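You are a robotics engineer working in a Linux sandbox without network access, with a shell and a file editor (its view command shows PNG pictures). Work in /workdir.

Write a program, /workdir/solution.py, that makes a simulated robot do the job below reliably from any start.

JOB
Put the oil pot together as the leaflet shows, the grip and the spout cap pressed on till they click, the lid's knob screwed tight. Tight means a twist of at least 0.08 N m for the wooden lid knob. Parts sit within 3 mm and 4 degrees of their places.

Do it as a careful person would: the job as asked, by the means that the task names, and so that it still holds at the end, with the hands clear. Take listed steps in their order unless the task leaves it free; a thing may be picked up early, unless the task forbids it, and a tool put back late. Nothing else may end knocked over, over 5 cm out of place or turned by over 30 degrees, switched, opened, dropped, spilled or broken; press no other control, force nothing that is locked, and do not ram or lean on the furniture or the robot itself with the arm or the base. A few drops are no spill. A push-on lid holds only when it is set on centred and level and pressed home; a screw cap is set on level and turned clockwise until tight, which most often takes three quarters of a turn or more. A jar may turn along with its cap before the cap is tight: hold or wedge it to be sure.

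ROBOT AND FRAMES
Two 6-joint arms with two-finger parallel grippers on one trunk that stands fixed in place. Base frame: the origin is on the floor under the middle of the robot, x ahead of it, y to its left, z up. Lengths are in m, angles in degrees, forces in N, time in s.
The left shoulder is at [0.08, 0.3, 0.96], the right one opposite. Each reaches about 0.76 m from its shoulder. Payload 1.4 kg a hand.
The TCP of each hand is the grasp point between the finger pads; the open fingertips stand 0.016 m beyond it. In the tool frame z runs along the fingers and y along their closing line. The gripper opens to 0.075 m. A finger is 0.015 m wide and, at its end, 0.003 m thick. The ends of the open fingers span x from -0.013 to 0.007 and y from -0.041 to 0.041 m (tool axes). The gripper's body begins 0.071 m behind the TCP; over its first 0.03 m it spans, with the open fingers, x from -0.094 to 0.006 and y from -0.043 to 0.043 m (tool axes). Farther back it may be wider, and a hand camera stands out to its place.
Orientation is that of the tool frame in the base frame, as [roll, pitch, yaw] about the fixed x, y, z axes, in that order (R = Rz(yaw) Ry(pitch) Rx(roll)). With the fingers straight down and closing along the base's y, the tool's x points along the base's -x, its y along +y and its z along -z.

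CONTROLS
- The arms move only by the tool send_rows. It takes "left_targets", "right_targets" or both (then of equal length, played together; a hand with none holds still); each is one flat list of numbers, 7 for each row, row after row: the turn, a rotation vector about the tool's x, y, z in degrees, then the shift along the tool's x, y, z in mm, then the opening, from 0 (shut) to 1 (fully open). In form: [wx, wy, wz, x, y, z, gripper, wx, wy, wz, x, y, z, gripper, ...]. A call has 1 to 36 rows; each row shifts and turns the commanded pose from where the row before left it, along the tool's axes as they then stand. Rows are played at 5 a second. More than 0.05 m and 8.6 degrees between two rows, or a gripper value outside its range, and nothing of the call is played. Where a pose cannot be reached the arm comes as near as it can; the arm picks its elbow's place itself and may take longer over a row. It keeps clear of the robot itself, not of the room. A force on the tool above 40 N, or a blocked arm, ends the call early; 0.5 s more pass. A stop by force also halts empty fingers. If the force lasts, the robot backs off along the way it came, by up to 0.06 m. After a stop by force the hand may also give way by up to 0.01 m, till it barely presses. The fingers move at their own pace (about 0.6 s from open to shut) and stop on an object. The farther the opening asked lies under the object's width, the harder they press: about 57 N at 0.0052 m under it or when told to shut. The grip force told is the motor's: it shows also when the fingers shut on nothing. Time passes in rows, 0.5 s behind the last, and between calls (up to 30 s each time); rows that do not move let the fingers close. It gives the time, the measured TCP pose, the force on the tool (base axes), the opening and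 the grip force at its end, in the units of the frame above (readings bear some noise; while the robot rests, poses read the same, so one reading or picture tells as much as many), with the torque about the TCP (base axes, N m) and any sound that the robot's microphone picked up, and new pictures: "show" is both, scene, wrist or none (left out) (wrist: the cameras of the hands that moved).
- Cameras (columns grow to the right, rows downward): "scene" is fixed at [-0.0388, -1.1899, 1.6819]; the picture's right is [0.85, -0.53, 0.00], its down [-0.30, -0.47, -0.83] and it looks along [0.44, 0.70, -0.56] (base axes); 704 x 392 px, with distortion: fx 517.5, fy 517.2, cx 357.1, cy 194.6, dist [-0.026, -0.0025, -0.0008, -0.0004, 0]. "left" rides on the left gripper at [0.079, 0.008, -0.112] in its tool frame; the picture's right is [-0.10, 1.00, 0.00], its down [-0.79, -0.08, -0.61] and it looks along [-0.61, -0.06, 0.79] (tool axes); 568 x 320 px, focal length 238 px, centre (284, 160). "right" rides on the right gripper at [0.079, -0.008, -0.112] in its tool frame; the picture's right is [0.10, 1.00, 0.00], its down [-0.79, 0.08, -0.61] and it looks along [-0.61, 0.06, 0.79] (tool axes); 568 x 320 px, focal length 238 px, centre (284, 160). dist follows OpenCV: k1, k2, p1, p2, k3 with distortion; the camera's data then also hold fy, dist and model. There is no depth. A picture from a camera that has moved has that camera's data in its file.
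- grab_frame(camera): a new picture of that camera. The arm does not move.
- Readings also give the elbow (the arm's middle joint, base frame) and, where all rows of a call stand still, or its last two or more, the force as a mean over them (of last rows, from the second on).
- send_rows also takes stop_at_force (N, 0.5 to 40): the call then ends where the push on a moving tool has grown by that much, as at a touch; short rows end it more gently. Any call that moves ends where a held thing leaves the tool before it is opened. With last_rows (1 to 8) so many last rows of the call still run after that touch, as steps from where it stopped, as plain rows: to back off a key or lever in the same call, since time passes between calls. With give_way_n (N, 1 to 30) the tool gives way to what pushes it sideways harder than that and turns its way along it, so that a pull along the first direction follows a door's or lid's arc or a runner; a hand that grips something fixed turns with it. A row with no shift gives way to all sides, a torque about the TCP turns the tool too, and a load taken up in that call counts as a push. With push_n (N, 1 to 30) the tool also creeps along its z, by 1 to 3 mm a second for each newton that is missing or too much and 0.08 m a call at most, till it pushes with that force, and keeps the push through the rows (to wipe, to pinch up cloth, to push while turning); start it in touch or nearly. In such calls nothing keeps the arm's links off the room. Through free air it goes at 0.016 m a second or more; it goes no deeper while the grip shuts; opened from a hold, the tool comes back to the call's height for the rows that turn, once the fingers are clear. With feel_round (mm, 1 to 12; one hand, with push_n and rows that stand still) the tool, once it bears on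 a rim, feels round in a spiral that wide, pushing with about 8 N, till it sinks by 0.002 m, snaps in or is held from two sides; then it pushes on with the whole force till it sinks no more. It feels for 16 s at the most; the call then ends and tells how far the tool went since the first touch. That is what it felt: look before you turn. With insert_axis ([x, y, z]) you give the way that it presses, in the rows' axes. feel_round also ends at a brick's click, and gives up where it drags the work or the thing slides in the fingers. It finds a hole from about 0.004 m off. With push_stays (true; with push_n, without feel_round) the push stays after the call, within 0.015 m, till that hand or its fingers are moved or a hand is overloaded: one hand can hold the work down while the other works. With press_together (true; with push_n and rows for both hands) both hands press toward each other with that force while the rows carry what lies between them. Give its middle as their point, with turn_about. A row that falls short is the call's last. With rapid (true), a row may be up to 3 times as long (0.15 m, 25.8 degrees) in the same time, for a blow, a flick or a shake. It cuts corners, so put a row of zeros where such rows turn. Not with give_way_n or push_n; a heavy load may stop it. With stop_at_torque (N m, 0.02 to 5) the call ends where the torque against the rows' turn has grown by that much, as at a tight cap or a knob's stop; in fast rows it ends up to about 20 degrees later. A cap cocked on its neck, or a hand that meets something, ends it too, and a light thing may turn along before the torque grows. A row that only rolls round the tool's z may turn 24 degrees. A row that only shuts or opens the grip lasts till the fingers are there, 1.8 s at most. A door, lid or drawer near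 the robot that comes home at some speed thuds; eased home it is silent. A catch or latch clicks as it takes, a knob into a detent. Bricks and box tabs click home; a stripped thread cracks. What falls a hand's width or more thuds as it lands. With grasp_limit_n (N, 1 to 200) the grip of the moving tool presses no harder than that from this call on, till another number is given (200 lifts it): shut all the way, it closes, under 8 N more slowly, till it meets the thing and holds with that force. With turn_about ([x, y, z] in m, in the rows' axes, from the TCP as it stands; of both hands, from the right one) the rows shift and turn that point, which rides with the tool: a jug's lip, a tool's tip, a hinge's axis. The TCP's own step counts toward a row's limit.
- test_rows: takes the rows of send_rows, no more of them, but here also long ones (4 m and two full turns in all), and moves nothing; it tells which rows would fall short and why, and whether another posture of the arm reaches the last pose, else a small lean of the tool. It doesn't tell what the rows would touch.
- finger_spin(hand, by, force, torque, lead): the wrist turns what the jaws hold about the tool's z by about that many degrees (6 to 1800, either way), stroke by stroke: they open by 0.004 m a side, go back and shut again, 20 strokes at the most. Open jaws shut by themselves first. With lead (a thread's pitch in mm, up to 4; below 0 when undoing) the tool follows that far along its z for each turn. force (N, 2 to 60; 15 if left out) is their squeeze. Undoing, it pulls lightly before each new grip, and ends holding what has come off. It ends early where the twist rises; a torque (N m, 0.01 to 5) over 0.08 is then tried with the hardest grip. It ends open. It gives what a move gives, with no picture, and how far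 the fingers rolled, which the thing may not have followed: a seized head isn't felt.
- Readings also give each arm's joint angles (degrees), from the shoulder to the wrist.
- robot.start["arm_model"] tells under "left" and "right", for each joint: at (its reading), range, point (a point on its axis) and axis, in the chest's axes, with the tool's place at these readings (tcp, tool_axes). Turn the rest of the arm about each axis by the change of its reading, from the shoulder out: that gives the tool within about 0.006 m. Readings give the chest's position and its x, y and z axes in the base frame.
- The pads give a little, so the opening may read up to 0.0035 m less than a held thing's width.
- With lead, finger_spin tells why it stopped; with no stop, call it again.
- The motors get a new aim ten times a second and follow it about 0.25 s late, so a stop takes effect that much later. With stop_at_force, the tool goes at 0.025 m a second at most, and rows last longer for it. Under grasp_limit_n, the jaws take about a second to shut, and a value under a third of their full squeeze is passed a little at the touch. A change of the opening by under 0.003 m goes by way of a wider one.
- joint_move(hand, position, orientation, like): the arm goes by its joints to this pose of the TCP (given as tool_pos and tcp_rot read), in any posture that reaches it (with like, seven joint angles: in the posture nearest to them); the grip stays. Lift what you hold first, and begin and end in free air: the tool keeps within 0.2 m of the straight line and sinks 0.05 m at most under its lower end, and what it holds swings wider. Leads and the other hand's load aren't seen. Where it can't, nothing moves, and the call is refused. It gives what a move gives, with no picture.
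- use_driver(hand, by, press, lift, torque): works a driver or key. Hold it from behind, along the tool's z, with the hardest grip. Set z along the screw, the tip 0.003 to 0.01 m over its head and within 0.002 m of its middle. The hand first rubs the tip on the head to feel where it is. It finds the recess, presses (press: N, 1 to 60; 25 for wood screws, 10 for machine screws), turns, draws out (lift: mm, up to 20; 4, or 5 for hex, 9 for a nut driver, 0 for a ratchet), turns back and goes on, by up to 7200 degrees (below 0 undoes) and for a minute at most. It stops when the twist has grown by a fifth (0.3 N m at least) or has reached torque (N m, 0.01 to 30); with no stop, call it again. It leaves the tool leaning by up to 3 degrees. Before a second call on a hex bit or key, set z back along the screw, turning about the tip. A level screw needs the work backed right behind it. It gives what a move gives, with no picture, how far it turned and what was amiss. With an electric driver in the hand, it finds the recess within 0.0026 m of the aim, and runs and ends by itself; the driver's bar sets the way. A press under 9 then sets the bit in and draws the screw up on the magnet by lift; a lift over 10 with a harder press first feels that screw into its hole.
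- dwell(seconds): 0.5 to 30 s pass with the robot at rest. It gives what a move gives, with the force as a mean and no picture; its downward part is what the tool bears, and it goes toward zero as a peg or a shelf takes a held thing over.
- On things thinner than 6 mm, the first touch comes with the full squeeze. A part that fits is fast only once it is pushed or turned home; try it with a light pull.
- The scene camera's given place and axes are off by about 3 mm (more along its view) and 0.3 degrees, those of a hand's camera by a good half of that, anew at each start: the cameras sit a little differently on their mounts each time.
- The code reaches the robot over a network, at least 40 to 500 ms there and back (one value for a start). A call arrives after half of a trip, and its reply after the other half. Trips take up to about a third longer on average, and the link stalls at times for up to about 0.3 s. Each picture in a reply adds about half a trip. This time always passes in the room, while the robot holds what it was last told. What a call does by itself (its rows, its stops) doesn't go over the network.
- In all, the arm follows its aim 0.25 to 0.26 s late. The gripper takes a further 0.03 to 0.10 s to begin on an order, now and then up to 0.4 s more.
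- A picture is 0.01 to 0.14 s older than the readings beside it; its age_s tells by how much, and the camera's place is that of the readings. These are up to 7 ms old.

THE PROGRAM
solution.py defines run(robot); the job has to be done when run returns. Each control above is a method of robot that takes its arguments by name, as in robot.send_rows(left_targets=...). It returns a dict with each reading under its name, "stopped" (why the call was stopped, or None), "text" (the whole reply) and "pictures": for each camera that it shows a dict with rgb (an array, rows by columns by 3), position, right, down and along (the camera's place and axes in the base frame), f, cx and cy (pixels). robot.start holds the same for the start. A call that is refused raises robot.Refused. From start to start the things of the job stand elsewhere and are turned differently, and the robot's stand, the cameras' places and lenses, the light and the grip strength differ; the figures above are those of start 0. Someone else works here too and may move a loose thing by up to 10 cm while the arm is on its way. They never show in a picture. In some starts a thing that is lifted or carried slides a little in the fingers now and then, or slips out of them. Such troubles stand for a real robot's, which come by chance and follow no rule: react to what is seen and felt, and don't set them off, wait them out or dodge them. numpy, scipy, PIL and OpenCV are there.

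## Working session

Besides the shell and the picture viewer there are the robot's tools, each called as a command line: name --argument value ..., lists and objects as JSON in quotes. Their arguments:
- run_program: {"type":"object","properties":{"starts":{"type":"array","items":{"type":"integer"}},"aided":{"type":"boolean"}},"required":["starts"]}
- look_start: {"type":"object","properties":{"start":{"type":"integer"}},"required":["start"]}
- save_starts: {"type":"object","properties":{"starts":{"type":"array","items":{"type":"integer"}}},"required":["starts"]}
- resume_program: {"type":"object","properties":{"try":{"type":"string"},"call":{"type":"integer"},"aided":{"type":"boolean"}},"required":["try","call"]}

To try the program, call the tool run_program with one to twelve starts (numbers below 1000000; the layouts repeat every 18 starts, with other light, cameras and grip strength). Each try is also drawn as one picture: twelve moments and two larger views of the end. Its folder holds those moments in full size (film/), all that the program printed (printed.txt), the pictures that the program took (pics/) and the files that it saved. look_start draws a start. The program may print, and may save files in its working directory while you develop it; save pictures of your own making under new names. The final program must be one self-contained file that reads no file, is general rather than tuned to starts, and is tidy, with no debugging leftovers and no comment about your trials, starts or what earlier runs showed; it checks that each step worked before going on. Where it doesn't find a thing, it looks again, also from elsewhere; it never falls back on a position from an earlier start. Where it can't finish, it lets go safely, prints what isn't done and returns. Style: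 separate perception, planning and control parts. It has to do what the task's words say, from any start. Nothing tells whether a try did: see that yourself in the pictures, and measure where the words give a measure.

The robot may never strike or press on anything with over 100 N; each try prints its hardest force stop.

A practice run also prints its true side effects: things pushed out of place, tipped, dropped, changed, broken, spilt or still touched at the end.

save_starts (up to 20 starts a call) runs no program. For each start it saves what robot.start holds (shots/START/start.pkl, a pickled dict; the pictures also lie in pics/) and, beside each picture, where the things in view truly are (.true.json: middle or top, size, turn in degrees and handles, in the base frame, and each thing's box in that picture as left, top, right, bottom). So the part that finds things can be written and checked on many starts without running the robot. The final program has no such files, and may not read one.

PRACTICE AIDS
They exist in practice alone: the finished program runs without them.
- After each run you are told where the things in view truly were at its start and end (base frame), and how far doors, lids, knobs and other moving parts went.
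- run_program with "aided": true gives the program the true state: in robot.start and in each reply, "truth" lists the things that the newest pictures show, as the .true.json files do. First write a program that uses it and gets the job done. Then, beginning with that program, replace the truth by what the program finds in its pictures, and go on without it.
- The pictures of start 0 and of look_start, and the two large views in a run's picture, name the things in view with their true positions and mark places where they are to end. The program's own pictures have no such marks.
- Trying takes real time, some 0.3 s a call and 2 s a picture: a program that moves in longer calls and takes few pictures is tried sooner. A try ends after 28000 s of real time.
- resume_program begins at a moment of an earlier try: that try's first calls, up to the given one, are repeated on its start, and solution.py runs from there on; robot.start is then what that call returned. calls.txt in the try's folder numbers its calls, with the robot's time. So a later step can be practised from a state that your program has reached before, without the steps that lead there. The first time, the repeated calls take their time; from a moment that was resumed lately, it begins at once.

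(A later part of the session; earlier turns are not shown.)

```bash
cd /workdir && cat src/d_filter.py && cat src/e_scene.py
```

```text
# ======================================================================================
# Perception: where the hands, the cameras and the parts truly are
# ======================================================================================

Reading = namedtuple("Reading", "pose joints opening force slack")


def read_hand(reply, hand):
    axes = Rotation.from_euler("xyz", reply[hand + "_tcp_rot"], degrees=True).as_matrix()
    return Reading(frame(reply[hand + "_tool_pos"], axes), np.radians(reply[hand + "_joint angles"])[Chain.JOINTS],
                   reply[hand + "_gripper_width"], np.array(reply.get(hand + "_mean force", reply[hand + "_force"])),
                   np.zeros(6))


def spread(level, height, tilt, yaw):
    """Standard deviations of a pose, from mm and degrees."""
    return np.array([level * MM, level * MM, height * MM, tilt * DEG, tilt * DEG, yaw * DEG])


class Estimate:
    """A Kalman filter over the arms' joint errors, the cameras' mounts and the poses of the parts.

    A part's pose is kept relative to its carrier: the room (None), a hand or another part.
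    """

    PLAY = np.array([0.06, 0.05, 0.07, 0.09, 0.09, 0.09]) * DEG
    BACKLASH = np.array([0.07, 0.0, 0.0, 0.0, 0.025, 0.025]) * DEG

    def __init__(self, chains):
        self.chains = chains
        blocks = {"scene": spread(3, 6, 0.35, 0.35)}
        for hand in HANDS:
            blocks[hand, "foot"] = spread(4.5, 3, 0.35, 0.2)
            blocks[hand, "offset"] = np.array([0.4, 0.5, 0.7, 2.5, 2.0, 3.0]) * DEG
            blocks[hand, "sag"] = np.full(3, 0.8 * DEG)
            blocks[hand, "play"] = self.PLAY
            blocks[hand] = spread(2, 2.5, 0.25, 0.25)
        blocks.update({name: spread(1, 1, 1, 1) for name in SHAPES})
        ends = np.cumsum([len(block) for block in blocks.values()])
        self.at = {key: slice(end - len(block), end) for (key, block), end in zip(blocks.items(), ends)}
        self.mean = np.zeros(ends[-1])
        root = np.diag(np.concatenate(list(blocks.values())))
        for hand in HANDS:
            foot, wrist = self.at[hand, "foot"].start, self.at[hand, "offset"].start + 3
            root[foot, wrist] = 0.22 * root[wrist, wrist]  # the readings err more in angle than in place
            self.mean[foot + 4] = -0.9 * DEG
            self.mean[self.at[hand, "sag"]] = np.array([1.5, 0.4, 1.3]) * DEG
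        self.covariance = root @ root.T
        self.readings, self.local, self.carrier = {}, {}, {}

    def note(self, reply):
        """Takes up new readings; the play of the joints is forgotten as they move."""
        readings = {hand: read_hand(reply, hand) for hand in HANDS}
        for hand, before in self.readings.items():
            moved = readings[hand].joints - before.joints
            readings[hand].slack[:] = np.clip(before.slack - moved, -self.BACKLASH, self.BACKLASH)
            kept = np.exp(-0.02 - np.abs(moved).max() / (8 * DEG))
            self.fade((hand, "play"), kept, self.PLAY * np.sqrt(1 - kept ** 2))
        self.readings = readings

    def fade(self, key, kept, deviation):
        at = self.at[key]
        self.mean[at] *= kept
        self.covariance[at] *= kept
        self.covariance[:, at] *= kept
        self.covariance[at, at] += np.diag(deviation ** 2) if deviation.ndim == 1 else deviation @ deviation.T

    def place(self, name, carrier, local, deviation):
        """Starts the part's pose afresh."""
        self.carrier[name], self.local[name] = carrier, local
        self.fade(name, 0.0, deviation)

    def loosen(self, name, deviation):
        self.fade(name, 1.0, deviation)

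    def turn(self, name, angle):
        """Turns the part about its own axis."""
        spin = upright((0, 0, 0), angle)
        self.local[name] = self.local[name] @ spin
        change = np.eye(len(self.mean))
        change[self.at[name], self.at[name]] = adjoint(inverse(spin))
        self.covariance = change @ self.covariance @ change.T

    def forget(self, name):
        self.local.pop(name, None)
        self.carrier.pop(name, None)

    def hand_over(self, name, carrier):
        """The part stays where it is but from now on rides with this carrier."""
        local, twists = self.relative(self.locate(carrier), self.locate(name))
        change = np.eye(len(self.mean))
        change[self.at[name]] = twists
        self.covariance = change @ self.covariance @ change.T
        self.carrier[name], self.local[name] = carrier, local

    def correction(self, hand, joints, slack=0.0):
        """What turns the hand's read pose into the true one, and its twists by the filter's state."""
        chain = self.chains[hand]
        offset, play, sag = (self.at[hand, key] for key in ("offset", "play", "sag"))
        read, by_joint, _ = chain.forward(joints)
        levers = (skew(read[:3, 3]) @ by_joint[3:] - by_joint[:3])[2, 1:4]
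        errors = self.mean[offset] + self.mean[play] + slack
        errors[1:4] += self.mean[sag] * levers
        true, by_joint, _ = chain.forward(joints + errors)
        foot, twists = self.adjusted((hand, "foot"), frame(chain.base), np.zeros((6, len(self.mean))))
        twists[:, offset] = twists[:, play] = by_joint
        twists[:, sag] = by_joint[:, 1:4] * levers
        return foot @ frame(-chain.base) @ true @ inverse(read), twists

    def joints_for(self, hand, pose):
        """About the joint angles that are read when the hand truly has this pose."""
        chain = self.chains[hand]
        foot = frame(chain.base) @ step_to_pose(self.mean[self.at[hand, "foot"]]) @ frame(-chain.base)
        joints = chain.solve(inverse(foot) @ pose) - self.mean[self.at[hand, "offset"]]
        reach = length((pose[:3, 3] - chain.base)[:2])
        joints[1:3] += self.mean[self.at[hand, "sag"]][:2] * [-reach, -0.7 * reach]
        return joints

    def aim_for(self, hand, pose):
        """The pose that is read when the hand truly has this one."""
        return inverse(self.correction(hand, self.joints_for(hand, pose))[0]) @ pose

    def locate(self, name, readings=None):
        """Pose of a hand or part (None: the room) in the base frame, and its twists by the state."""
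        if name is None:
            return np.eye(4), np.zeros((6, len(self.mean)))
        if name in HANDS:
            reading = (readings or self.readings)[name]
            change, twists = self.correction(name, reading.joints, reading.slack)
            return change @ reading.pose, twists
        pose, twists = self.locate(self.carrier[name], readings)
        return self.adjusted(name, pose @ self.local[name], twists)

    def locate_camera(self, view):
        if view.camera not in HANDS:
            return self.adjusted(view.camera, view.told_pose, self.locate(None)[1])
        pose, twists = self.locate(view.camera, view.readings)
        return self.adjusted(view.camera, pose @ inverse(view.readings[view.camera].pose) @ view.told_pose, twists)

    def adjusted(self, key, pose, twists):
        pose = pose @ step_to_pose(self.mean[self.at[key]])
        twists[:, self.at[key]] = adjoint(pose)
        return pose, twists

    @staticmethod
    def relative(viewer, thing):
        return inverse(viewer[0]) @ thing[0], adjoint(inverse(thing[0])) @ (thing[1] - viewer[1])

    def in_view(self, view, name):
        return self.relative(self.locate_camera(view), self.locate(name, view.readings))

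    def pose(self, name):
        return self.locate(name)[0]

    def fuse(self, view, name, fit, gate):
        """Takes up a fit, unless it is more surprising (chi square) than the gate. Tells whether it did."""
        floor = np.diag(spread(1, 1, 0, 0) * length(fit.pose[:3, 3]) * 0.8 + spread(0, 0, 0.15, 0.1)) ** 2
        damping = np.linalg.inv(np.eye(6) + fit.information @ floor)
        information, gradient = damping @ fit.information, damping @ fit.gradient
        before = self.mean
        for _ in range(3):
            pose, twists = self.in_view(view, name)
            residual = gradient - information @ (pose_to_step(inverse(fit.pose) @ pose) + twists @ (before - self.mean))
            shared = self.covariance @ twists.T
            gain = np.linalg.inv(np.eye(6) + information @ twists @ shared)
            pull = gain @ residual
            self.mean = before + shared @ pull
        self.surprise = pull @ twists @ shared @ pull
        if self.surprise > gate:
            self.mean = before
            return False
        self.covariance = self.covariance - shared @ gain @ information @ shared.T
        self.covariance = (self.covariance + self.covariance.T) / 2
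        for part in self.local:
            self.local[part] = self.local[part] @ step_to_pose(self.mean[self.at[part]])
            self.mean[self.at[part]] = 0
        return True


# Tilts (degrees) at which parts rest other than upright: tipped over the board's edge, or lying.
TILTS = {"lid": (9,), "cartridge": (13, 90), "grip": (90,), "cap": (90, 180), "knob": (64, 90, 180), "cup": (60,)}


def resting(name, tilt, heading):
    """The part's pose, over the point under its middle, when it rests leaning toward the heading."""
    axes = rotation(UP * heading) @ rotation([0, tilt, 0])
    middle = axes[:2, 2] * SHAPES[name].height / 2
    return frame(-np.r_[middle, (SHAPES[name].skin() @ axes[2]).min()], axes)


def resting_ways(name, steepest=180):
    tilts = [tilt for tilt in (0, *TILTS.get(name, ())) if tilt <= steepest]
    return [resting(name, tilt * DEG, heading * DEG) for tilt in tilts
            for heading in range(0, 360, 360 if tilt % 180 == 0 else 60 if tilt < 20 else 15 if name == "grip" else 30)]


class Scene(Estimate):
    """Finds the board and the parts in pictures, and keeps track of them."""

    GATE = 70
    TILE = 0.07

    def __init__(self, chains):
        super().__init__(chains)
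        self.board = None
        self.views = []
        self.unsure = {}  # parts whose turn or lie is open, each with the first picture that may settle it
        self.doubts = {}  # how many pictures in a row did not show each part
        self.dropped = {}  # where parts left the fingers

    def shape(self, name):
        """The part's shape, without its handle or tab for as long as their direction is unknown."""
        return SHAPES[name].body if name in self.unsure else SHAPES[name]

    def middle(self, name):
        return apply(self.pose(name), UP * SHAPES[name].height / 2)

    def root(self, name):
        """The hand that carries the part, or the part at the bottom of its stack."""
        return name if self.carrier.get(name) is None else self.root(self.carrier[name])

    def held_by(self, hand):
        return next((name for name, carrier in self.carrier.items() if carrier == hand), None)

    def whole(self, name):
        """The part's shape with all that has been put on it."""
        return SHAPES[name].carrying([(SHAPES[part], foot_on_pot(part)) for part in self.local
                                      if part != name and self.root(part) == name])

    def add_view(self, camera, picture):
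        self.views.append(View(camera, picture, self.readings))
        return self.views[-1]

    def setting(self, view):
        """The arms and the backdrop, each with its pose in the camera."""
        pieces = []
        for hand, reading in view.readings.items():
            tool, joints = self.locate(hand, view.readings)[0], self.chains[hand].forward(reading.joints)[2]
            pieces += [apply(tool, piece) for piece in hand_pieces(reading.opening) + [CAMERA + cube(0.022)]]
            pieces += [np.vstack([a + cube(0.03), b + cube(0.03)]) for a, b in zip(joints[:4], joints[1:])]
        room = inverse(self.locate_camera(view)[0])
        return [(Hull(pieces), room), (Backdrop(self.board), room)]

    def around(self, view, name, setting):
        """All that may hide the part or show behind it."""
        return setting + [(self.shape(part), self.in_view(view, part)[0]) for part in self.local if part != name]

    def apart(self, view, name, setting):
        """The same without the part's own stack."""
        return setting + [(self.shape(part), self.in_view(view, part)[0]) for part in self.local
                          if self.root(part) != name]

    def find_board(self):
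        """Takes the board's lowest and highest x and y from the green in all pictures."""
        cell, first = 0.005, np.array([0.15, -0.9])
        green = np.zeros((130, 360), np.uint8)
        for view in self.views:
            camera = inverse(self.locate_camera(view)[0])
            cells = np.moveaxis(np.indices(green.shape), 0, -1) * cell + first
            pixels = view.project(apply(camera, np.dstack([cells, np.full(green.shape, BOARD_TOP)])))
            colours = view.colours(pixels)
            green |= view.shows(pixels) & (hue(colours) < -0.2) & (colours[..., 1] > 1.05 * colours[..., 2])
        green = cv2.morphologyEx(green, cv2.MORPH_OPEN, np.ones((7, 7), np.uint8))
        _, labels, sizes, _ = cv2.connectedComponentsWithStats(green)
        cells = np.argwhere((labels > 0) & (sizes[labels, cv2.CC_STAT_AREA] > 300))
        if len(cells):
            self.board = np.array([cells.min(0), cells.max(0)]) * cell + first

    def over_board(self, point, margin=0.0):
        return bool(np.all((point[:2] > self.board[0] + margin) & (point[:2] < self.board[1] - margin)))

    def floor(self, point):
        """The point of the worktop under this one; along the board's edge, halfway down to the counter."""
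        on_board = (self.over_board(point, 0.015) + self.over_board(point, -0.005)) / 2
        return np.r_[point[:2], COUNTER_TOP + on_board * (BOARD_TOP - COUNTER_TOP)]

    def worktop(self, name):
        """The lowest and highest x and y at which the part may rest."""
        return self.board + [[-0.035, -0.12], [0.05 - SHAPES[name].radius, 0.14]]

    def set_down(self, name, pose, level=20.0):
        """Starts the pose of a part that rests on the worktop afresh."""
        if tilt_of(pose) > 30 * DEG:
            deviation = spread(level, 3, 2, 12)
        elif tilt_of(pose) < DEG and self.over_board(pose[:3, 3], 0.03 if name == "lid" else 0.015):
            deviation = spread(level, 0.2, 0.1, 3)
        else:
            deviation = spread(level, 4, 6, 3)
        self.place(name, None, pose, adjoint(frame(axes=pose[:3, :3].T)) * deviation)

    def slacken(self, name, scale=1.0):
        """Allows for the held part having slid between the pads."""
        in_tool = np.r_[np.array([1.5, 0.3, 1.5]) * MM, np.array([0.4, 2.5, 0.4]) * DEG]
        self.loosen(name, adjoint(inverse(self.local[name])) * in_tool * scale)

    def lose(self, name):
        self.dropped[name] = self.pose(name)
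        self.forget(name)

    def fit(self, view, name, setting, farthest):
        """Fits the part to the picture near where it is believed to be."""
        pose, twists = self.in_view(view, name)
        middle = apply(pose, UP * SHAPES[name].height / 2)
        if middle[2] < 0.04 or (view.camera in HANDS and length(middle) > 0.55):
            return None
        covariance = twists @ self.covariance @ twists.T
        doubt = np.sqrt(np.trace(covariance[:3, :3]) + np.trace(covariance[3:5, 3:5]) * SHAPES[name].extent ** 2)
        reach = int(np.clip(3 + 3 * doubt * view.focal[0] / middle[2], 4, farthest))
        return fit_shape(view, self.shape(name), pose, 4 * covariance + np.diag(spread(1, 1, 0.5, 0.5) ** 2),
                         self.around(view, name, setting), reach, sure=self.carrier[name] in HANDS)

    def confirm(self, view, name, setting, farthest=36):
        """True if the picture shows the part where it should be, False if it plainly does not, else None."""
        fit = self.fit(view, name, setting, farthest)
        if fit is None:
            return None
        coloured, in_sight = colour_share(view, self.shape(name), fit.pose, self.around(view, name, setting))
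        matches = fit.share > 0.5 and fit.count >= 12 and (coloured > 0.6 or in_sight < 0.15)
        if matches and self.fuse(view, name, fit, self.GATE):
            return True
        plain = fit.sought >= 18 and in_sight > 0.35
        return False if plain and (matches or fit.share < 0.4 or coloured < 0.4) else None

    def sightings(self, view, name, setting, region, ways):
        """The likeliest resting poses of the part within the region (lowest and highest x and y), best first."""
        shape, camera, others = self.whole(name).body, setting[0][1], self.apart(view, name, setting)
        lattice = view.lattice(4)
        depth = cast_all(others, view.rays(lattice.reshape(-1, 2)))[0].reshape(lattice.shape[:2])

        def is_free(pixels):
            cell = np.clip(pixels, 0, view.size - 1).astype(int) // 4
            return view.shows(pixels) & (depth[cell[..., 1], cell[..., 0]] >= Backdrop.DEPTH)

        found = []
        for x, y in itertools.product(*(np.arange(low + self.TILE / 2, high + self.TILE / 2, self.TILE)
                                        for low, high in region.T)):
            spot = np.array([x, y, BOARD_TOP])
            seen = apply(camera, spot)
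            if seen[2] < 0.08 or np.abs(view.project(seen) / view.size - 0.5).max() > 0.75:
                continue
            if view.camera in HANDS and length(seen) > 0.6:
                continue
            count = int(self.TILE / max(1.7 * seen[2] / view.focal[0], 1.5 * MM)) + 1
            steps = ((np.arange(count) + 0.5) / count - 0.5) * self.TILE
            shifts = np.array(list(itertools.product(steps, steps, [0.0])))
            shifts = shifts[((spot + shifts)[:, :2] < region[1] + self.TILE / count).all(1)]
            for way in ways:
                scores = score_shifts(view, shape, camera @ shifted(way, spot), shifts @ camera[:3, :3].T, is_free)
                if scores.max() > 0.3:
                    found.append((scores.max(), shifted(way, spot + shifts[scores.argmax()])))
        checked = []
        for _, pose in sorted(found, key=lambda item: -item[0])[:6]:
            loose = adjoint(frame(axes=pose[:3, :3].T)) * spread(10, 3, 3, 8)
            fit = fit_shape(view, shape, camera @ pose, loose @ loose.T, others, 4)
            if fit is not None and fit.count >= 12:
                coloured, in_sight = colour_share(view, shape, fit.pose, others)
                if in_sight > 0.5 and not (name == "strainer" and self.is_lid(view, fit.pose, others)):
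                    checked.append((fit.share * coloured - 0.05 * (tilt_of(pose) > DEG), pose))
        return sorted(checked, key=lambda item: -item[0])

    @staticmethod
    def is_lid(view, pose, others):
        """Whether a disc that was taken for the strainer has the lid's red rim."""
        fit = fit_shape(view, SHAPES["lid"], pose @ frame(UP * 15 * MM), np.diag(spread(5, 5, 5, 1) ** 2), others, 4)
        return fit is not None and fit.share > 0.45

    def search(self, view, name, region, steepest=15):
        """Looks for the part on the worktop, tilted by up to so many degrees. Tells whether it was found."""
        if view.camera not in HANDS and name in ("lid", "strainer"):
            return False  # from afar they look alike
        setting = self.setting(view)
        sightings = self.sightings(view, name, setting, region, resting_ways(name, steepest))
        if not sightings or sightings[0][0] < (0.55 if view.camera in HANDS else 0.68):
            return False
        self.set_down(name, sightings[0][1])
        self.unsure[name], self.doubts[name] = self.views.index(view), 0
        for part in SHAPES:
            if self.root(part) == name and (part == name or not SEATS[part].foot[0]):
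                self.confirm(view, part, setting, 5)
        return True

    def recent_views(self, name, count):
        """The pictures since the part was found that show it largest."""
        sizes = []
        for view in self.views[self.unsure[name]:]:
            middle = apply(self.in_view(view, name)[0], UP * SHAPES[name].height / 2)
            if middle[2] > 0.05 and view.shows(view.project(middle)):
                sizes.append((view.focal[0] / length(middle), view))
        return [view for _, view in sorted(sizes, key=lambda item: -item[0])[:count]]

    def find_turn(self, name):
        """Finds which way the pot's handle or the strainer's tab points. Tells whether that is plain."""
        turns = np.arange(0, 360, 3) * DEG
        scores = np.zeros(len(turns))
        shape = self.whole(name)
        for view in self.recent_views(name, 7):
            pose, others = self.in_view(view, name)[0], self.apart(view, name, self.setting(view))
            for i, turn in enumerate(turns):
                edges = visible_edges(view, shape, pose @ upright((0, 0, 0), turn), others, shape.radius + 4 * MM)
                edges = select(edges, view.shows(edges.pixels))
                if len(edges.points):
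                    strength = edge_candidates(view, shape, edges, 2)[1].max(1)
                    scores[i] += np.where(is_telling(edges), strength - 0.2, 0.6 * (strength - 0.25)).sum()
        best = scores.argmax()
        rival = scores[np.abs(wrapped(turns - turns[best])) > 25 * DEG].max()
        self.turn(name, turns[best])
        return is_plain(scores[best], max(rival, 2), 1.6, 7)

    def find_lie(self, name):
        """Finds how a round part stands or lies. Tells whether that is plain."""
        views = [(view, self.setting(view)) for view in self.recent_views(name, 3)]
        spot, trials = self.floor(self.middle(name)), []
        for way in resting_ways(name):
            trial = copy.copy(self)
            trial.mean, trial.covariance, trial.local = self.mean.copy(), self.covariance.copy(), dict(self.local)
            trial.set_down(name, shifted(way, spot), 6)
            for view, setting in views:
                trial.confirm(view, name, setting, 12)
            fits = [fit for fit in (trial.fit(view, name, setting, 2) for view, setting in views) if fit]
            met, sought = sum(fit.count for fit in fits), sum(fit.sought for fit in fits)
            trials.append((2 * met - sought, met / (sought + 5), trial))
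            if trials[0][1] > 0.85 and name not in self.dropped:
                break
        score, share, best = max(trials, key=lambda item: item[0])
        self.mean, self.covariance, self.local = best.mean, best.covariance, best.local
        rivals = [item[0] for item in trials if tilt_of(inverse(best.pose(name)) @ item[2].pose(name)) > 25 * DEG]
        return share > 0.55 and is_plain(score, max(rivals, default=0), 1.06, 8)

    def make_sure(self, name):
        """Tries to settle the turn or the lie of a part that was found."""
        if name in self.unsure and (self.find_turn if len(SHAPES[name].plates) else self.find_lie)(name):
            del self.unsure[name]

    def study(self, view):
        """Checks each known part against the picture, and seeks nearby those that have left their places.

        Gives the verdict on each part.
        """
        setting = self.setting(view)
        verdicts = {name: self.confirm(view, name, setting) for name in SHAPES if name in self.local
                    and not (self.carrier[name] in self.unsure and SEATS[name].foot[0])}
        for name in list(verdicts):
            stack = [verdict for part, verdict in verdicts.items() if self.root(part) == name]
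            if self.carrier[name] in HANDS and verdicts[name] is False and view.camera in HANDS:
                self.slacken(name, 4)
                verdicts[name] = self.confirm(view, name, setting)
            elif False in stack and True not in stack and tilt_of(self.pose(name)) < 30 * DEG:
                nearby = self.pose(name)[:2, 3] + np.array([[-0.14], [0.14]])
                verdicts[name] = self.search(view, name, np.clip(nearby, *self.worktop(name)))
        for name, verdict in verdicts.items():
            if verdict is not None and (verdict or view.camera in HANDS):
                self.doubts[name] = 0 if verdict else self.doubts.get(name, 0) + 1
        return verdicts

    def is_missing(self, name):
        """Whether the part was never found or was lost, or pictures have repeatedly failed to show it."""
        return name not in self.local or (self.carrier[name] is None and self.doubts.get(name, 0) > 1)

    def misfit(self, name):
        """The shift and turn (pot's axes) by which the part is off its place."""
        return pose_to_step(inverse(self.pose("pot") @ frame(foot_on_pot(name))) @ self.pose(name))


def is_plain(score, rival, ratio, lead):
    return score > max(ratio * rival, rival + lead)
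```

```bash
cd /workdir && cat src/f_planning.py && cat src/g_arm.py
```

```text
# ======================================================================================
# Planning
# ======================================================================================

CRUISE = BOARD_TOP + 0.115  # over all that stands on the board
LIFT = 0.05
RELEASE = 2 * MM
TAB_LEAD = 1 * DEG  # screwing the knob on drags the strainer the other way

# How each part is pinched: the points (mm, with the fingers closing along y) where the lowest corner of the
# fingertips may go, the width between the pads, the play to leave a side when closing in, and the best lean.
Pinch = namedtuple("Pinch", "points width play lean")
PINCHES = {name: Pinch(np.array(points) * MM, width * MM, play * MM, lean * DEG) for name, points, width, play, lean in (
    ("grip", [(0, 0, 36)], 27.8, 8, 15), ("cap", [(0, 0, 5)], 21.8, 8, 15),
    ("cup", [(0, 51, 62), (0, -51, 62)], 1.5, 8, 15), ("cartridge", [(1, 0, 30)], 55.8, 8, 20),
    ("strainer", [(-72, 0, 11), (68, 0, 11)], 22.4, 8, 15), ("lid", [(0, 0, 17)], 23.4, 8, 15),
    ("knob", [(0, 0, 8)], 33.8, 8, 20))}

Carry = namedtuple("Carry", "cost hand pick")  # pick: the tool's pose in the part's axes


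def tool_axes(heading, lean):
    """Fingers pointing down and leaning toward the heading, with a level closing line."""
    return rotation(UP * heading) @ rotation([0, -lean, 0]) @ np.diag([-1.0, 1, -1])


@functools.lru_cache(maxsize=None)
def grasps(name):
    """The ways to hold the part, each with its lean and the tool poses (part's axes) that are alike to the part."""
    ways = []
    leans = np.arange(-150, 155, 5) if max(TILTS.get(name, [0])) > 30 else np.arange(0, 65, 5)
    for lean, (side, point) in itertools.product(leans * DEG, enumerate(PINCHES[name].points)):
        axes = tool_axes(0, lean)
        tool = frame(point + UP * max(((PAD - TIP_CORNERS) @ axes[2]).max(), 5 * MM) - axes @ PAD, axes)
        spins = [(90, -90)[side]] if name == "strainer" else range(0, 360, 12)
        ways.append((lean, [upright((0, 0, 0), spin * DEG) @ tool for spin in spins]))
    return ways


@functools.lru_cache(maxsize=None)
def hand_cloud(opening_mm):
    """Points all over the hand in tool axes, and the extra room that each needs."""
    points, room = [CAMERA + [[6 * MM, 0, -8 * MM]]], [[0.036]]
    for number, piece in enumerate(hand_pieces(opening_mm * MM)):
        box, spacing = piece.reshape(2, 2, 2, 3), (4 if number < 4 else 12) * MM
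        for axis in range(3):
            count = int(length(np.diff(box, axis=axis)).max() / spacing) + 2
            box = np.linspace(box.take(0, axis), box.take(1, axis), count, axis=axis)
        shell = np.ones(box.shape[:3], bool)
        shell[1:-1, 1:-1, 1:-1] = False
        points.append(box[shell])
        room.append(np.full(shell.sum(), 0.0 if number < 4 else 4 * MM))
    return np.vstack(points), np.concatenate(room)


class Space:
    """The room that one hand has, with the parts and the other arm as they now stand."""

    def __init__(self, scene, hand, without=(), other_arm=True):
        self.scene, self.hand, self.chain = scene, hand, scene.chains[hand]
        self.parts = [(SHAPES[name], inverse(scene.pose(name)), name in scene.unsure) for name in scene.local
                      if name not in without and scene.root(name) != hand]
        self.load = [apply(inverse(scene.pose(hand)) @ scene.pose(name), SHAPES[name].skin())
                     for name in scene.local if name not in without and scene.root(name) == hand]
        self.other = None
        if other_arm:
            reading = scene.readings[other_hand(hand)]
            body = apply(scene.pose(other_hand(hand)), np.vstack([hand_cloud(75)[0][::3], CAMERA + cube(0.022)]))
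            self.other = cKDTree(np.vstack([body, self.links(scene.chains[other_hand(hand)], reading.joints)]))

    @staticmethod
    def links(chain, joints):
        points = chain.forward(joints)[2]
        return (np.linspace(points[2:4], points[3:5], 6).reshape(-1, 1, 3) + cube(0.03)).reshape(-1, 3)

    def gap(self, tool, opening, load=(), floor=True):
        """The least distance from the hand, and what it holds, to anything else."""
        points, room = hand_cloud(round(opening / MM))
        points = apply(tool, np.vstack([points, *self.load, *load]))
        room = np.r_[room, np.zeros(len(points) - len(room))]
        x, height = points[:, 0], points[:, 2] - BOARD_TOP
        distance = np.minimum(height + (0 if floor else 0.02) * (room == 0), np.maximum(x - 0.15, height - 0.11))
        if self.scene.board is not None:  # behind the board stand the leaflet and kitchen things
            distance = np.minimum(distance, 0.85 * (self.scene.board[1, 0] + 0.03 + 0.55 * height - x))
        for shape, to_part, unsure in self.parts:
            local = apply(to_part, points)
            outside = np.max([length(local[:, :2]) - shape.extent, local[:, 2] - shape.height, -local[:, 2]], 0)
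            near = outside < 0.04
            if near.any():
                distance[near] = np.minimum(distance[near], outside[near] if unsure else shape.distance(local[near]))
        gap = (distance - room).min()
        if self.other is not None:
            own = np.vstack([points[::5], self.links(self.chain, self.chain.solve(tool))])
            gap = min(gap, self.other.query(own, distance_upper_bound=0.08)[0].min() - 0.03)
        return min(gap, 0.04)

    def strain(self, tool, margin=3 * DEG):
        """The cost of the arm's posture at this pose; infinite out of reach."""
        joints = self.scene.joints_for(self.hand, tool)
        room = self.chain.room(joints)
        if room < margin:
            return np.inf
        return 3 * DEG / room + 0.4 * (joints[5] / (90 * DEG)) ** 2 + 0.4 * ((joints[4] - np.pi / 2) / (60 * DEG)) ** 2

    def is_clear(self, path, opening, margin):
        """Whether the tool poses keep the margin, or near their two ends as much of it as these have."""
        ends = [(pose, self.gap(pose, opening)) for pose in (path[0], path[-1])]
        for pose in path[1:-1]:
            needed = min(gap - 1.5 * MM + 0.25 * max(length((pose - end)[:3, 3]) - 0.02, 0) for end, gap in ends)
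            if self.gap(pose, opening) < min(margin, needed):
                return False
        return True

    def route(self, goal, opening):
        """Tool poses that lead clear of things from where the hand is to the goal, or None."""
        if np.isinf(self.strain(goal, 0.3 * DEG)):
            return None
        start = self.scene.pose(self.hand)
        first, last = self.chain.solve(start), self.chain.solve(goal)
        back = np.array([0, -DEG, 0, 0, 0, 0])
        lifts = sorted(itertools.product((0, 5, 10, 16, 24), repeat=2), key=sum)
        detours = [[first + a * back, last + b * back] for a, b in lifts]
        drawn_in = [np.r_[joints[0], np.radians([-15, 105, 55, 90, 0])] for joints in (first, last)]
        detours += [[first + a * back, *drawn_in, last + b * back] for a, b in lifts[::3]]
        for margin, detour in itertools.product((0.018, 0.008), detours):
            path, corners = [start], [first] + detour + [last]
            for a, b in zip(corners, corners[1:]):
                count = int(np.ceil(np.abs((b - a) * [1, 1, 0.7, 0.5, 0.5, 0.4]).max() / (2.5 * DEG)))
                path += [self.chain.forward(joints)[0] for joints in np.linspace(a, b, count + 1)[1:]]
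            path = path[:max(len(path) - 1, 1)] + [goal]
            if self.is_clear(path, opening, margin):
                return path[1:]
        return None

    def viewpoints(self, target, distance, opening, preference):
        """Tool poses from which the hand's camera has the target clear of the fingers, best first."""
        sight = np.array([-np.sin(19 * DEG), 0, np.cos(19 * DEG)])
        choices = []
        for turn, lean, stretch in itertools.product(range(-90, 91, 15), range(0, 56, 9), (1.0, 1.2, 1.45)):
            heading = self.chain.bearing(target) + turn * DEG
            axes = tool_axes(heading, lean * DEG)
            tool = frame(target - axes @ (CAMERA + sight * distance * stretch), axes)
            choices.append((self.strain(tool) + 2 * (stretch - 1) + preference(heading, lean * DEG), tool))
        choices = sorted((item for item in choices if np.isfinite(item[0])), key=lambda item: item[0])
        return (tool for _, tool in choices if self.gap(tool, opening) > 0.022)


class Stop:
    """A pose in which a part is taken up or put down, reached straight from above."""

    def __init__(self, scene, name, pose, rise, play, holds=None):
        self.pose, self.rise, self.opening = pose, rise, PINCHES[name].width + 2 * play
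        self.margin = (1 if holds else 4) * DEG
        self.spaces = {hand: Space(scene, hand, [name], other_arm=False) for hand in HANDS}
        holds = holds or {(hand, number): tools for hand in HANDS for number, (_, tools) in enumerate(grasps(name))}
        self.choices = {key: sorted((self.strain(key[0], pose @ tool), i, tool) for i, tool in enumerate(tools))
                        for key, tools in holds.items()}
        self.best = functools.lru_cache(maxsize=None)(self.choose)

    def strain(self, hand, tool):
        if tool[2, 2] > -0.24 or abs(tool[2, 1]) > 0.25 or tool[2, 0] > 0.6:
            return np.inf
        strain = self.spaces[hand].strain(raised(tool, self.rise), self.margin)
        if np.isfinite(strain):
            strain = max(strain, self.spaces[hand].strain(tool, self.margin))
        return strain + 15 * tool[2, 1] ** 2

    def least(self, key):
        return self.choices[key][0][0]

    def choose(self, key):
        """The cost and tool pose (part's axes) of the best among the alike poses for this hand and grasp."""
        best = np.inf, None
        for strain, _, tool in self.choices[key]:
            if strain >= best[0]:
                break
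            gap = min(self.spaces[key[0]].gap(raised(self.pose @ tool, height), self.opening, floor=False)
                      for height in (0, 0.015, 0.035))
            cost = strain + 3 * max(1 - gap / 0.012, 0) ** 2
            if gap > 0.4 * MM * self.margin / DEG and cost < best[0]:
                best = cost, tool
        return best


def carry_bounds(name, start, end):
    """For each hand and grasp the least that a carry can cost, and the share of its lean in that; lowest first."""
    leans = [(lean - PINCHES[name].lean) ** 2 / (25 * DEG) ** 2 for lean, _ in grasps(name)]
    return sorted((leans[key[1]] + start.least(key) + end.least(key), leans[key[1]], key) for key in start.choices)


def plan_carry(name, start, end):
    """The best hand and grasp to take the part from one stop to another."""
    best = Carry(np.inf, None, None)
    for bound, leaning, key in carry_bounds(name, start, end):
        if bound >= best.cost:
            break
        taking, pick = start.best(key)
        if leaning + taking + end.best(key)[0] < best.cost:
            best = Carry(leaning + taking + end.best(key)[0], key[0], pick)
    return best


def free_places(scene, name, lying):
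    """Poses on the board in which the part can stand, or else lie, clear of the others."""
    shape, margin = SHAPES[name], min(SHAPES[name].radius + 0.03, 0.06)
    others = [(SHAPES[part], inverse(scene.pose(part))) for part in scene.local if part != name]
    headings = np.arange(0, 360, 30 if name == "strainer" or lying else 360) * DEG
    for x, y, heading in itertools.product(scene.board[0, 0] + margin + np.array([0, 0.06]),
                                           np.arange(scene.board[0, 1] + margin, scene.board[1, 1] - margin, 0.06), headings):
        pose = shifted(resting(name, 100 * DEG * lying, heading), (x, y, BOARD_TOP))
        if all(other.distance(apply(to_other @ pose, shape.skin())).min() > 0.03 for other, to_other in others):
            yield pose


def plan_relay(scene, name, start, holds=None):
    """A carry to a place on the board from which, gripped anew, the part can go on to its seat; and that place."""
    end = seat_stop(scene, name)
    best = np.inf, Carry(np.inf, None, None), None
    for lying in (False, True)[:1 + (90 in TILTS.get(name, ()))]:
        options = []
        for pose in free_places(scene, name, lying):
            onward = Stop(scene, name, pose, LIFT, PINCHES[name].play)
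            place = Stop(scene, name, pose, LIFT, RELEASE, holds) if holds else onward
            options.append((carry_bounds(name, start or place, place)[0][0] + carry_bounds(name, onward, end)[0][0], place, onward))
        for bound, place, onward in sorted(options, key=lambda item: item[0])[:25]:
            if bound >= best[0]:
                break
            first = plan_carry(name, start or place, place)
            cost = first.cost + plan_carry(name, onward, end).cost + length(place.pose[:3, 3] - scene.middle(name))
            if cost < best[0]:
                best = cost, first, place.pose
        if best[2] is not None:
            break
    return best[1:]


def seat_pose(scene, name):
    """Where the part goes: between the middles of the pot and of the part under it, if it has play there."""
    pot, foot = scene.pose("pot"), apply(scene.pose(SEATS[name].carrier), SEATS[name].foot)
    if name in ("strainer", "lid"):
        foot = foot + np.clip(apply(pot, foot_on_pot(name)) - foot, -MM, MM)
    return frame(foot, pot[:3, :3] @ rotation(UP * TAB_LEAD * (name == "strainer")))


def seat_stop(scene, name, holds=None):
    """The part's place on the pot. The fingers that hold the cartridge may not fit all the way down."""
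    pose, short = seat_pose(scene, name), 0.02 if name == "cartridge" else 0.0
    rise = max(SEATS[name].depth + 0.014, CRUISE - pose[2, 3])
    return Stop(scene, name, raised(pose, short), rise - short, RELEASE, holds)


def taking_stop(scene, name):
    pose = scene.pose(name)
    rise = max(LIFT, CRUISE - apply(pose, PINCHES[name].points[0])[2])
    if scene.carrier[name]:
        rise = max(SEATS[name].depth + 0.014 - scene.misfit(name)[2], 0.03)
    return Stop(scene, name, pose, rise, PINCHES[name].play)


def holding(scene, name):
    """The hold that a hand now has on the part, in the form that stops take."""
    spins = [0] if name == "strainer" else range(0, 360, 6)
    return {(scene.carrier[name], 0): [upright((0, 0, 0), spin * DEG) @ inverse(scene.local[name]) for spin in spins]}


def plan_taking(scene, name):
    """How to take the part: so that it can go straight to its seat, or else by way of a place on the board."""
    start = taking_stop(scene, name)
    carry = plan_carry(name, start, seat_stop(scene, name))
    return carry if carry.hand else plan_relay(scene, name, start)[0]


def plan_strokes(scene):
    """The hand and its pose on the knob at the start of a stroke, and the stroke's angle. Upright fingers are best."""
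    knob = upright(scene.pose("knob")[:3, 3])
    step, opening, choices = 6 * DEG, PINCHES["knob"].width + 2 * PINCHES["knob"].play, []
    for hand in HANDS:
        space = Space(scene, hand, ["knob"], other_arm=False)

        def is_open(tool):
            return (all(np.isfinite(space.strain(raised(tool, height), margin))
                        for height, margin in ((0, 6 * DEG), (0.03, DEG))) and space.gap(tool, opening) > 0.008)

        for lean, tools in grasps("knob"):
            middle = turned(knob @ tools[0], knob[:3, 3], space.chain.bearing(knob[:3, 3]))
            if 0 <= lean < 60 * DEG and is_open(middle):
                ahead, back = (next((k for k in range(10) if not is_open(turned(middle, knob[:3, 3], way * (k + 1)))), 10)
                               for way in (-step, step))
                cost = (lean / (25 * DEG)) ** 2 + 3 * (16 / (ahead + back + 0.1)) ** 2
                choices.append((cost, hand, turned(middle, knob[:3, 3], back * step), (ahead + back) * step))
    return min(choices, key=lambda item: item[0], default=[None] * 4)[1:]


# ======================================================================================
# Control: the arms
# ======================================================================================

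class Setback(Exception):
    """A step went wrong in a way that a fresh attempt may mend."""


class Arm:
    """Moves one hand to true poses, allowing for the errors of its readings and its soft joints."""

    def __init__(self, robot, scene, hand):
        self.robot, self.scene, self.hand = robot, scene, hand
        self.aim = self.reading.pose
        self.opening = FULL_OPENING
        self.reply, self.sounds = None, ""

    @property
    def reading(self):
        return self.scene.readings[self.hand]

    @property
    def pose(self):
        return self.scene.pose(self.hand)

    @property
    def lag(self):
        """How far the hand is held off its aim; it presses the harder the farther that is."""
        return (self.reading.pose - self.aim)[:3, 3]

    def play(self, aims, rest=0, stride=0.03, swing=8 * DEG, **options):
        """Sends the commanded pose through the aims. Tells whether all rows were played."""
        rows, reached = [], []
        for aim in aims:
            start = reached[-1] if reached else self.aim
            step = pose_to_step(inverse(start) @ aim)
            count = int(max(length(step[:3]) / stride, length(step[3:]) / swing)) + 1
            reached += [start @ step_to_pose(step * (k + 1) / count) for k in range(count)]
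        reached += [reached[-1] if reached else self.aim] * rest
        for before, after in zip([self.aim] + reached, reached):
            step = pose_to_step(inverse(before) @ after)
            rows.append([*step[3:] / DEG, *step[:3] / MM, self.opening / FULL_OPENING])
        for first in range(0, len(rows), 36):
            targets = {self.hand + "_targets": np.ravel(rows[first:first + 36]).tolist()}
            self.reply = self.robot.send_rows(**targets, **options)
            self.scene.note(self.reply)
            self.sounds += "".join(line for line in self.reply["text"].splitlines() if line.startswith("heard"))
            self.aim = reached[:first + 36][-1]
            if self.reply["stopped"] or "out of reach" in self.reply["text"]:
                self.aim = self.reading.pose
                return False
        return True

    def move(self, aims, **options):
        if not self.play(aims, **options):
            raise Setback(f"the {self.hand} hand was stopped ({self.reply['stopped'] or 'out of reach'})")

    def follow(self, path, rest=2, **options):
        self.move([self.scene.aim_for(self.hand, pose) for pose in path], rest=rest, **options)

    def picture(self):
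        """A picture from the hand's camera, taken at rest."""
        for _ in range(4):
            before = self.reading.pose
            self.play([], rest=1, show="wrist")
            if length((self.reading.pose - before)[:3, 3]) < 1.2 * MM:
                break
        return self.reply["pictures"][self.hand]

    def travel(self, goal, opening=None):
        """Goes to the pose by a clear route, with the fingers set to the opening on the way."""
        opening = self.opening if opening is None else min(opening, FULL_OPENING)
        path = Space(self.scene, self.hand).route(goal, max(opening, self.reading.opening))
        if path is None:
            raise Setback(f"the {self.hand} hand has no clear way")
        self.opening = opening
        self.follow(path, rest=3)
        if length(self.lag) > 0.012:
            self.aim = self.reading.pose
            self.follow([goal])

    def error(self, goal):
        """The shift and turn (base axes) that the hand lacks to the goal."""
        pose = self.pose
        return np.r_[(goal - pose)[:3, 3], rotation_vector(goal[:3, :3] @ pose[:3, :3].T)]

    def nudge(self, step, stride=0.008, **options):
        """Shifts and turns the aim so that the hand truly moves by this step (base axes)."""
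        pose = self.pose
        goal = frame(pose[:3, 3] + step[:3], rotation(step[3:]) @ pose[:3, :3])
        change = inverse(self.scene.aim_for(self.hand, pose)) @ self.scene.aim_for(self.hand, goal)
        self.move([self.aim @ change], stride=stride, **options)

    def rise(self, height):
        self.nudge(np.r_[UP * height, 0, 0, 0], rest=1)

    def settle(self, goal, level=0.8 * MM, height=1.5 * MM, attempts=8):
        """Corrects the aim till the hand truly rests at the goal."""
        for _ in range(attempts):
            error = self.error(goal)
            if length(error[:2]) < level and abs(error[2]) < height and length(error[3:]) < 0.8 * DEG:
                return True
            if length(self.lag) > 0.012:
                break
            self.nudge(error * min(0.8, 0.006 / length(error[:3])))
        return False

    def sink(self, goal, lag, beyond=0.005, sound=None):
        """Feels its way straight down through the goal till it lags so far, is so far beyond it or hears the sound.

        Gives the hand's height over the goal.
        """
        self.sounds = ""
        for _ in range(60):
            error = self.error(goal)
            left, bearing = beyond - error[2], self.lag[2] > 0.006
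            if self.lag[2] > lag or left < 0.8 * MM or (sound and sound in self.sounds):
                break
            down = min(left, np.clip(-0.5 * error[2], (3 if bearing else 2) * MM, 6 * MM))
            self.nudge(np.r_[0.6 * error[:2], 0, 0.5 * error[3:]] * (0.4 if bearing else 1) - np.r_[UP * down, 0, 0, 0])
        return -self.error(goal)[2]

    def ease(self):
        """Stops pressing."""
        if self.lag[2] > 3 * MM:
            self.rise(self.lag[2] - 2 * MM)

    def set_fingers(self, opening, **options):
        self.opening = min(opening, FULL_OPENING)
        self.play([], rest=2, **options)
```

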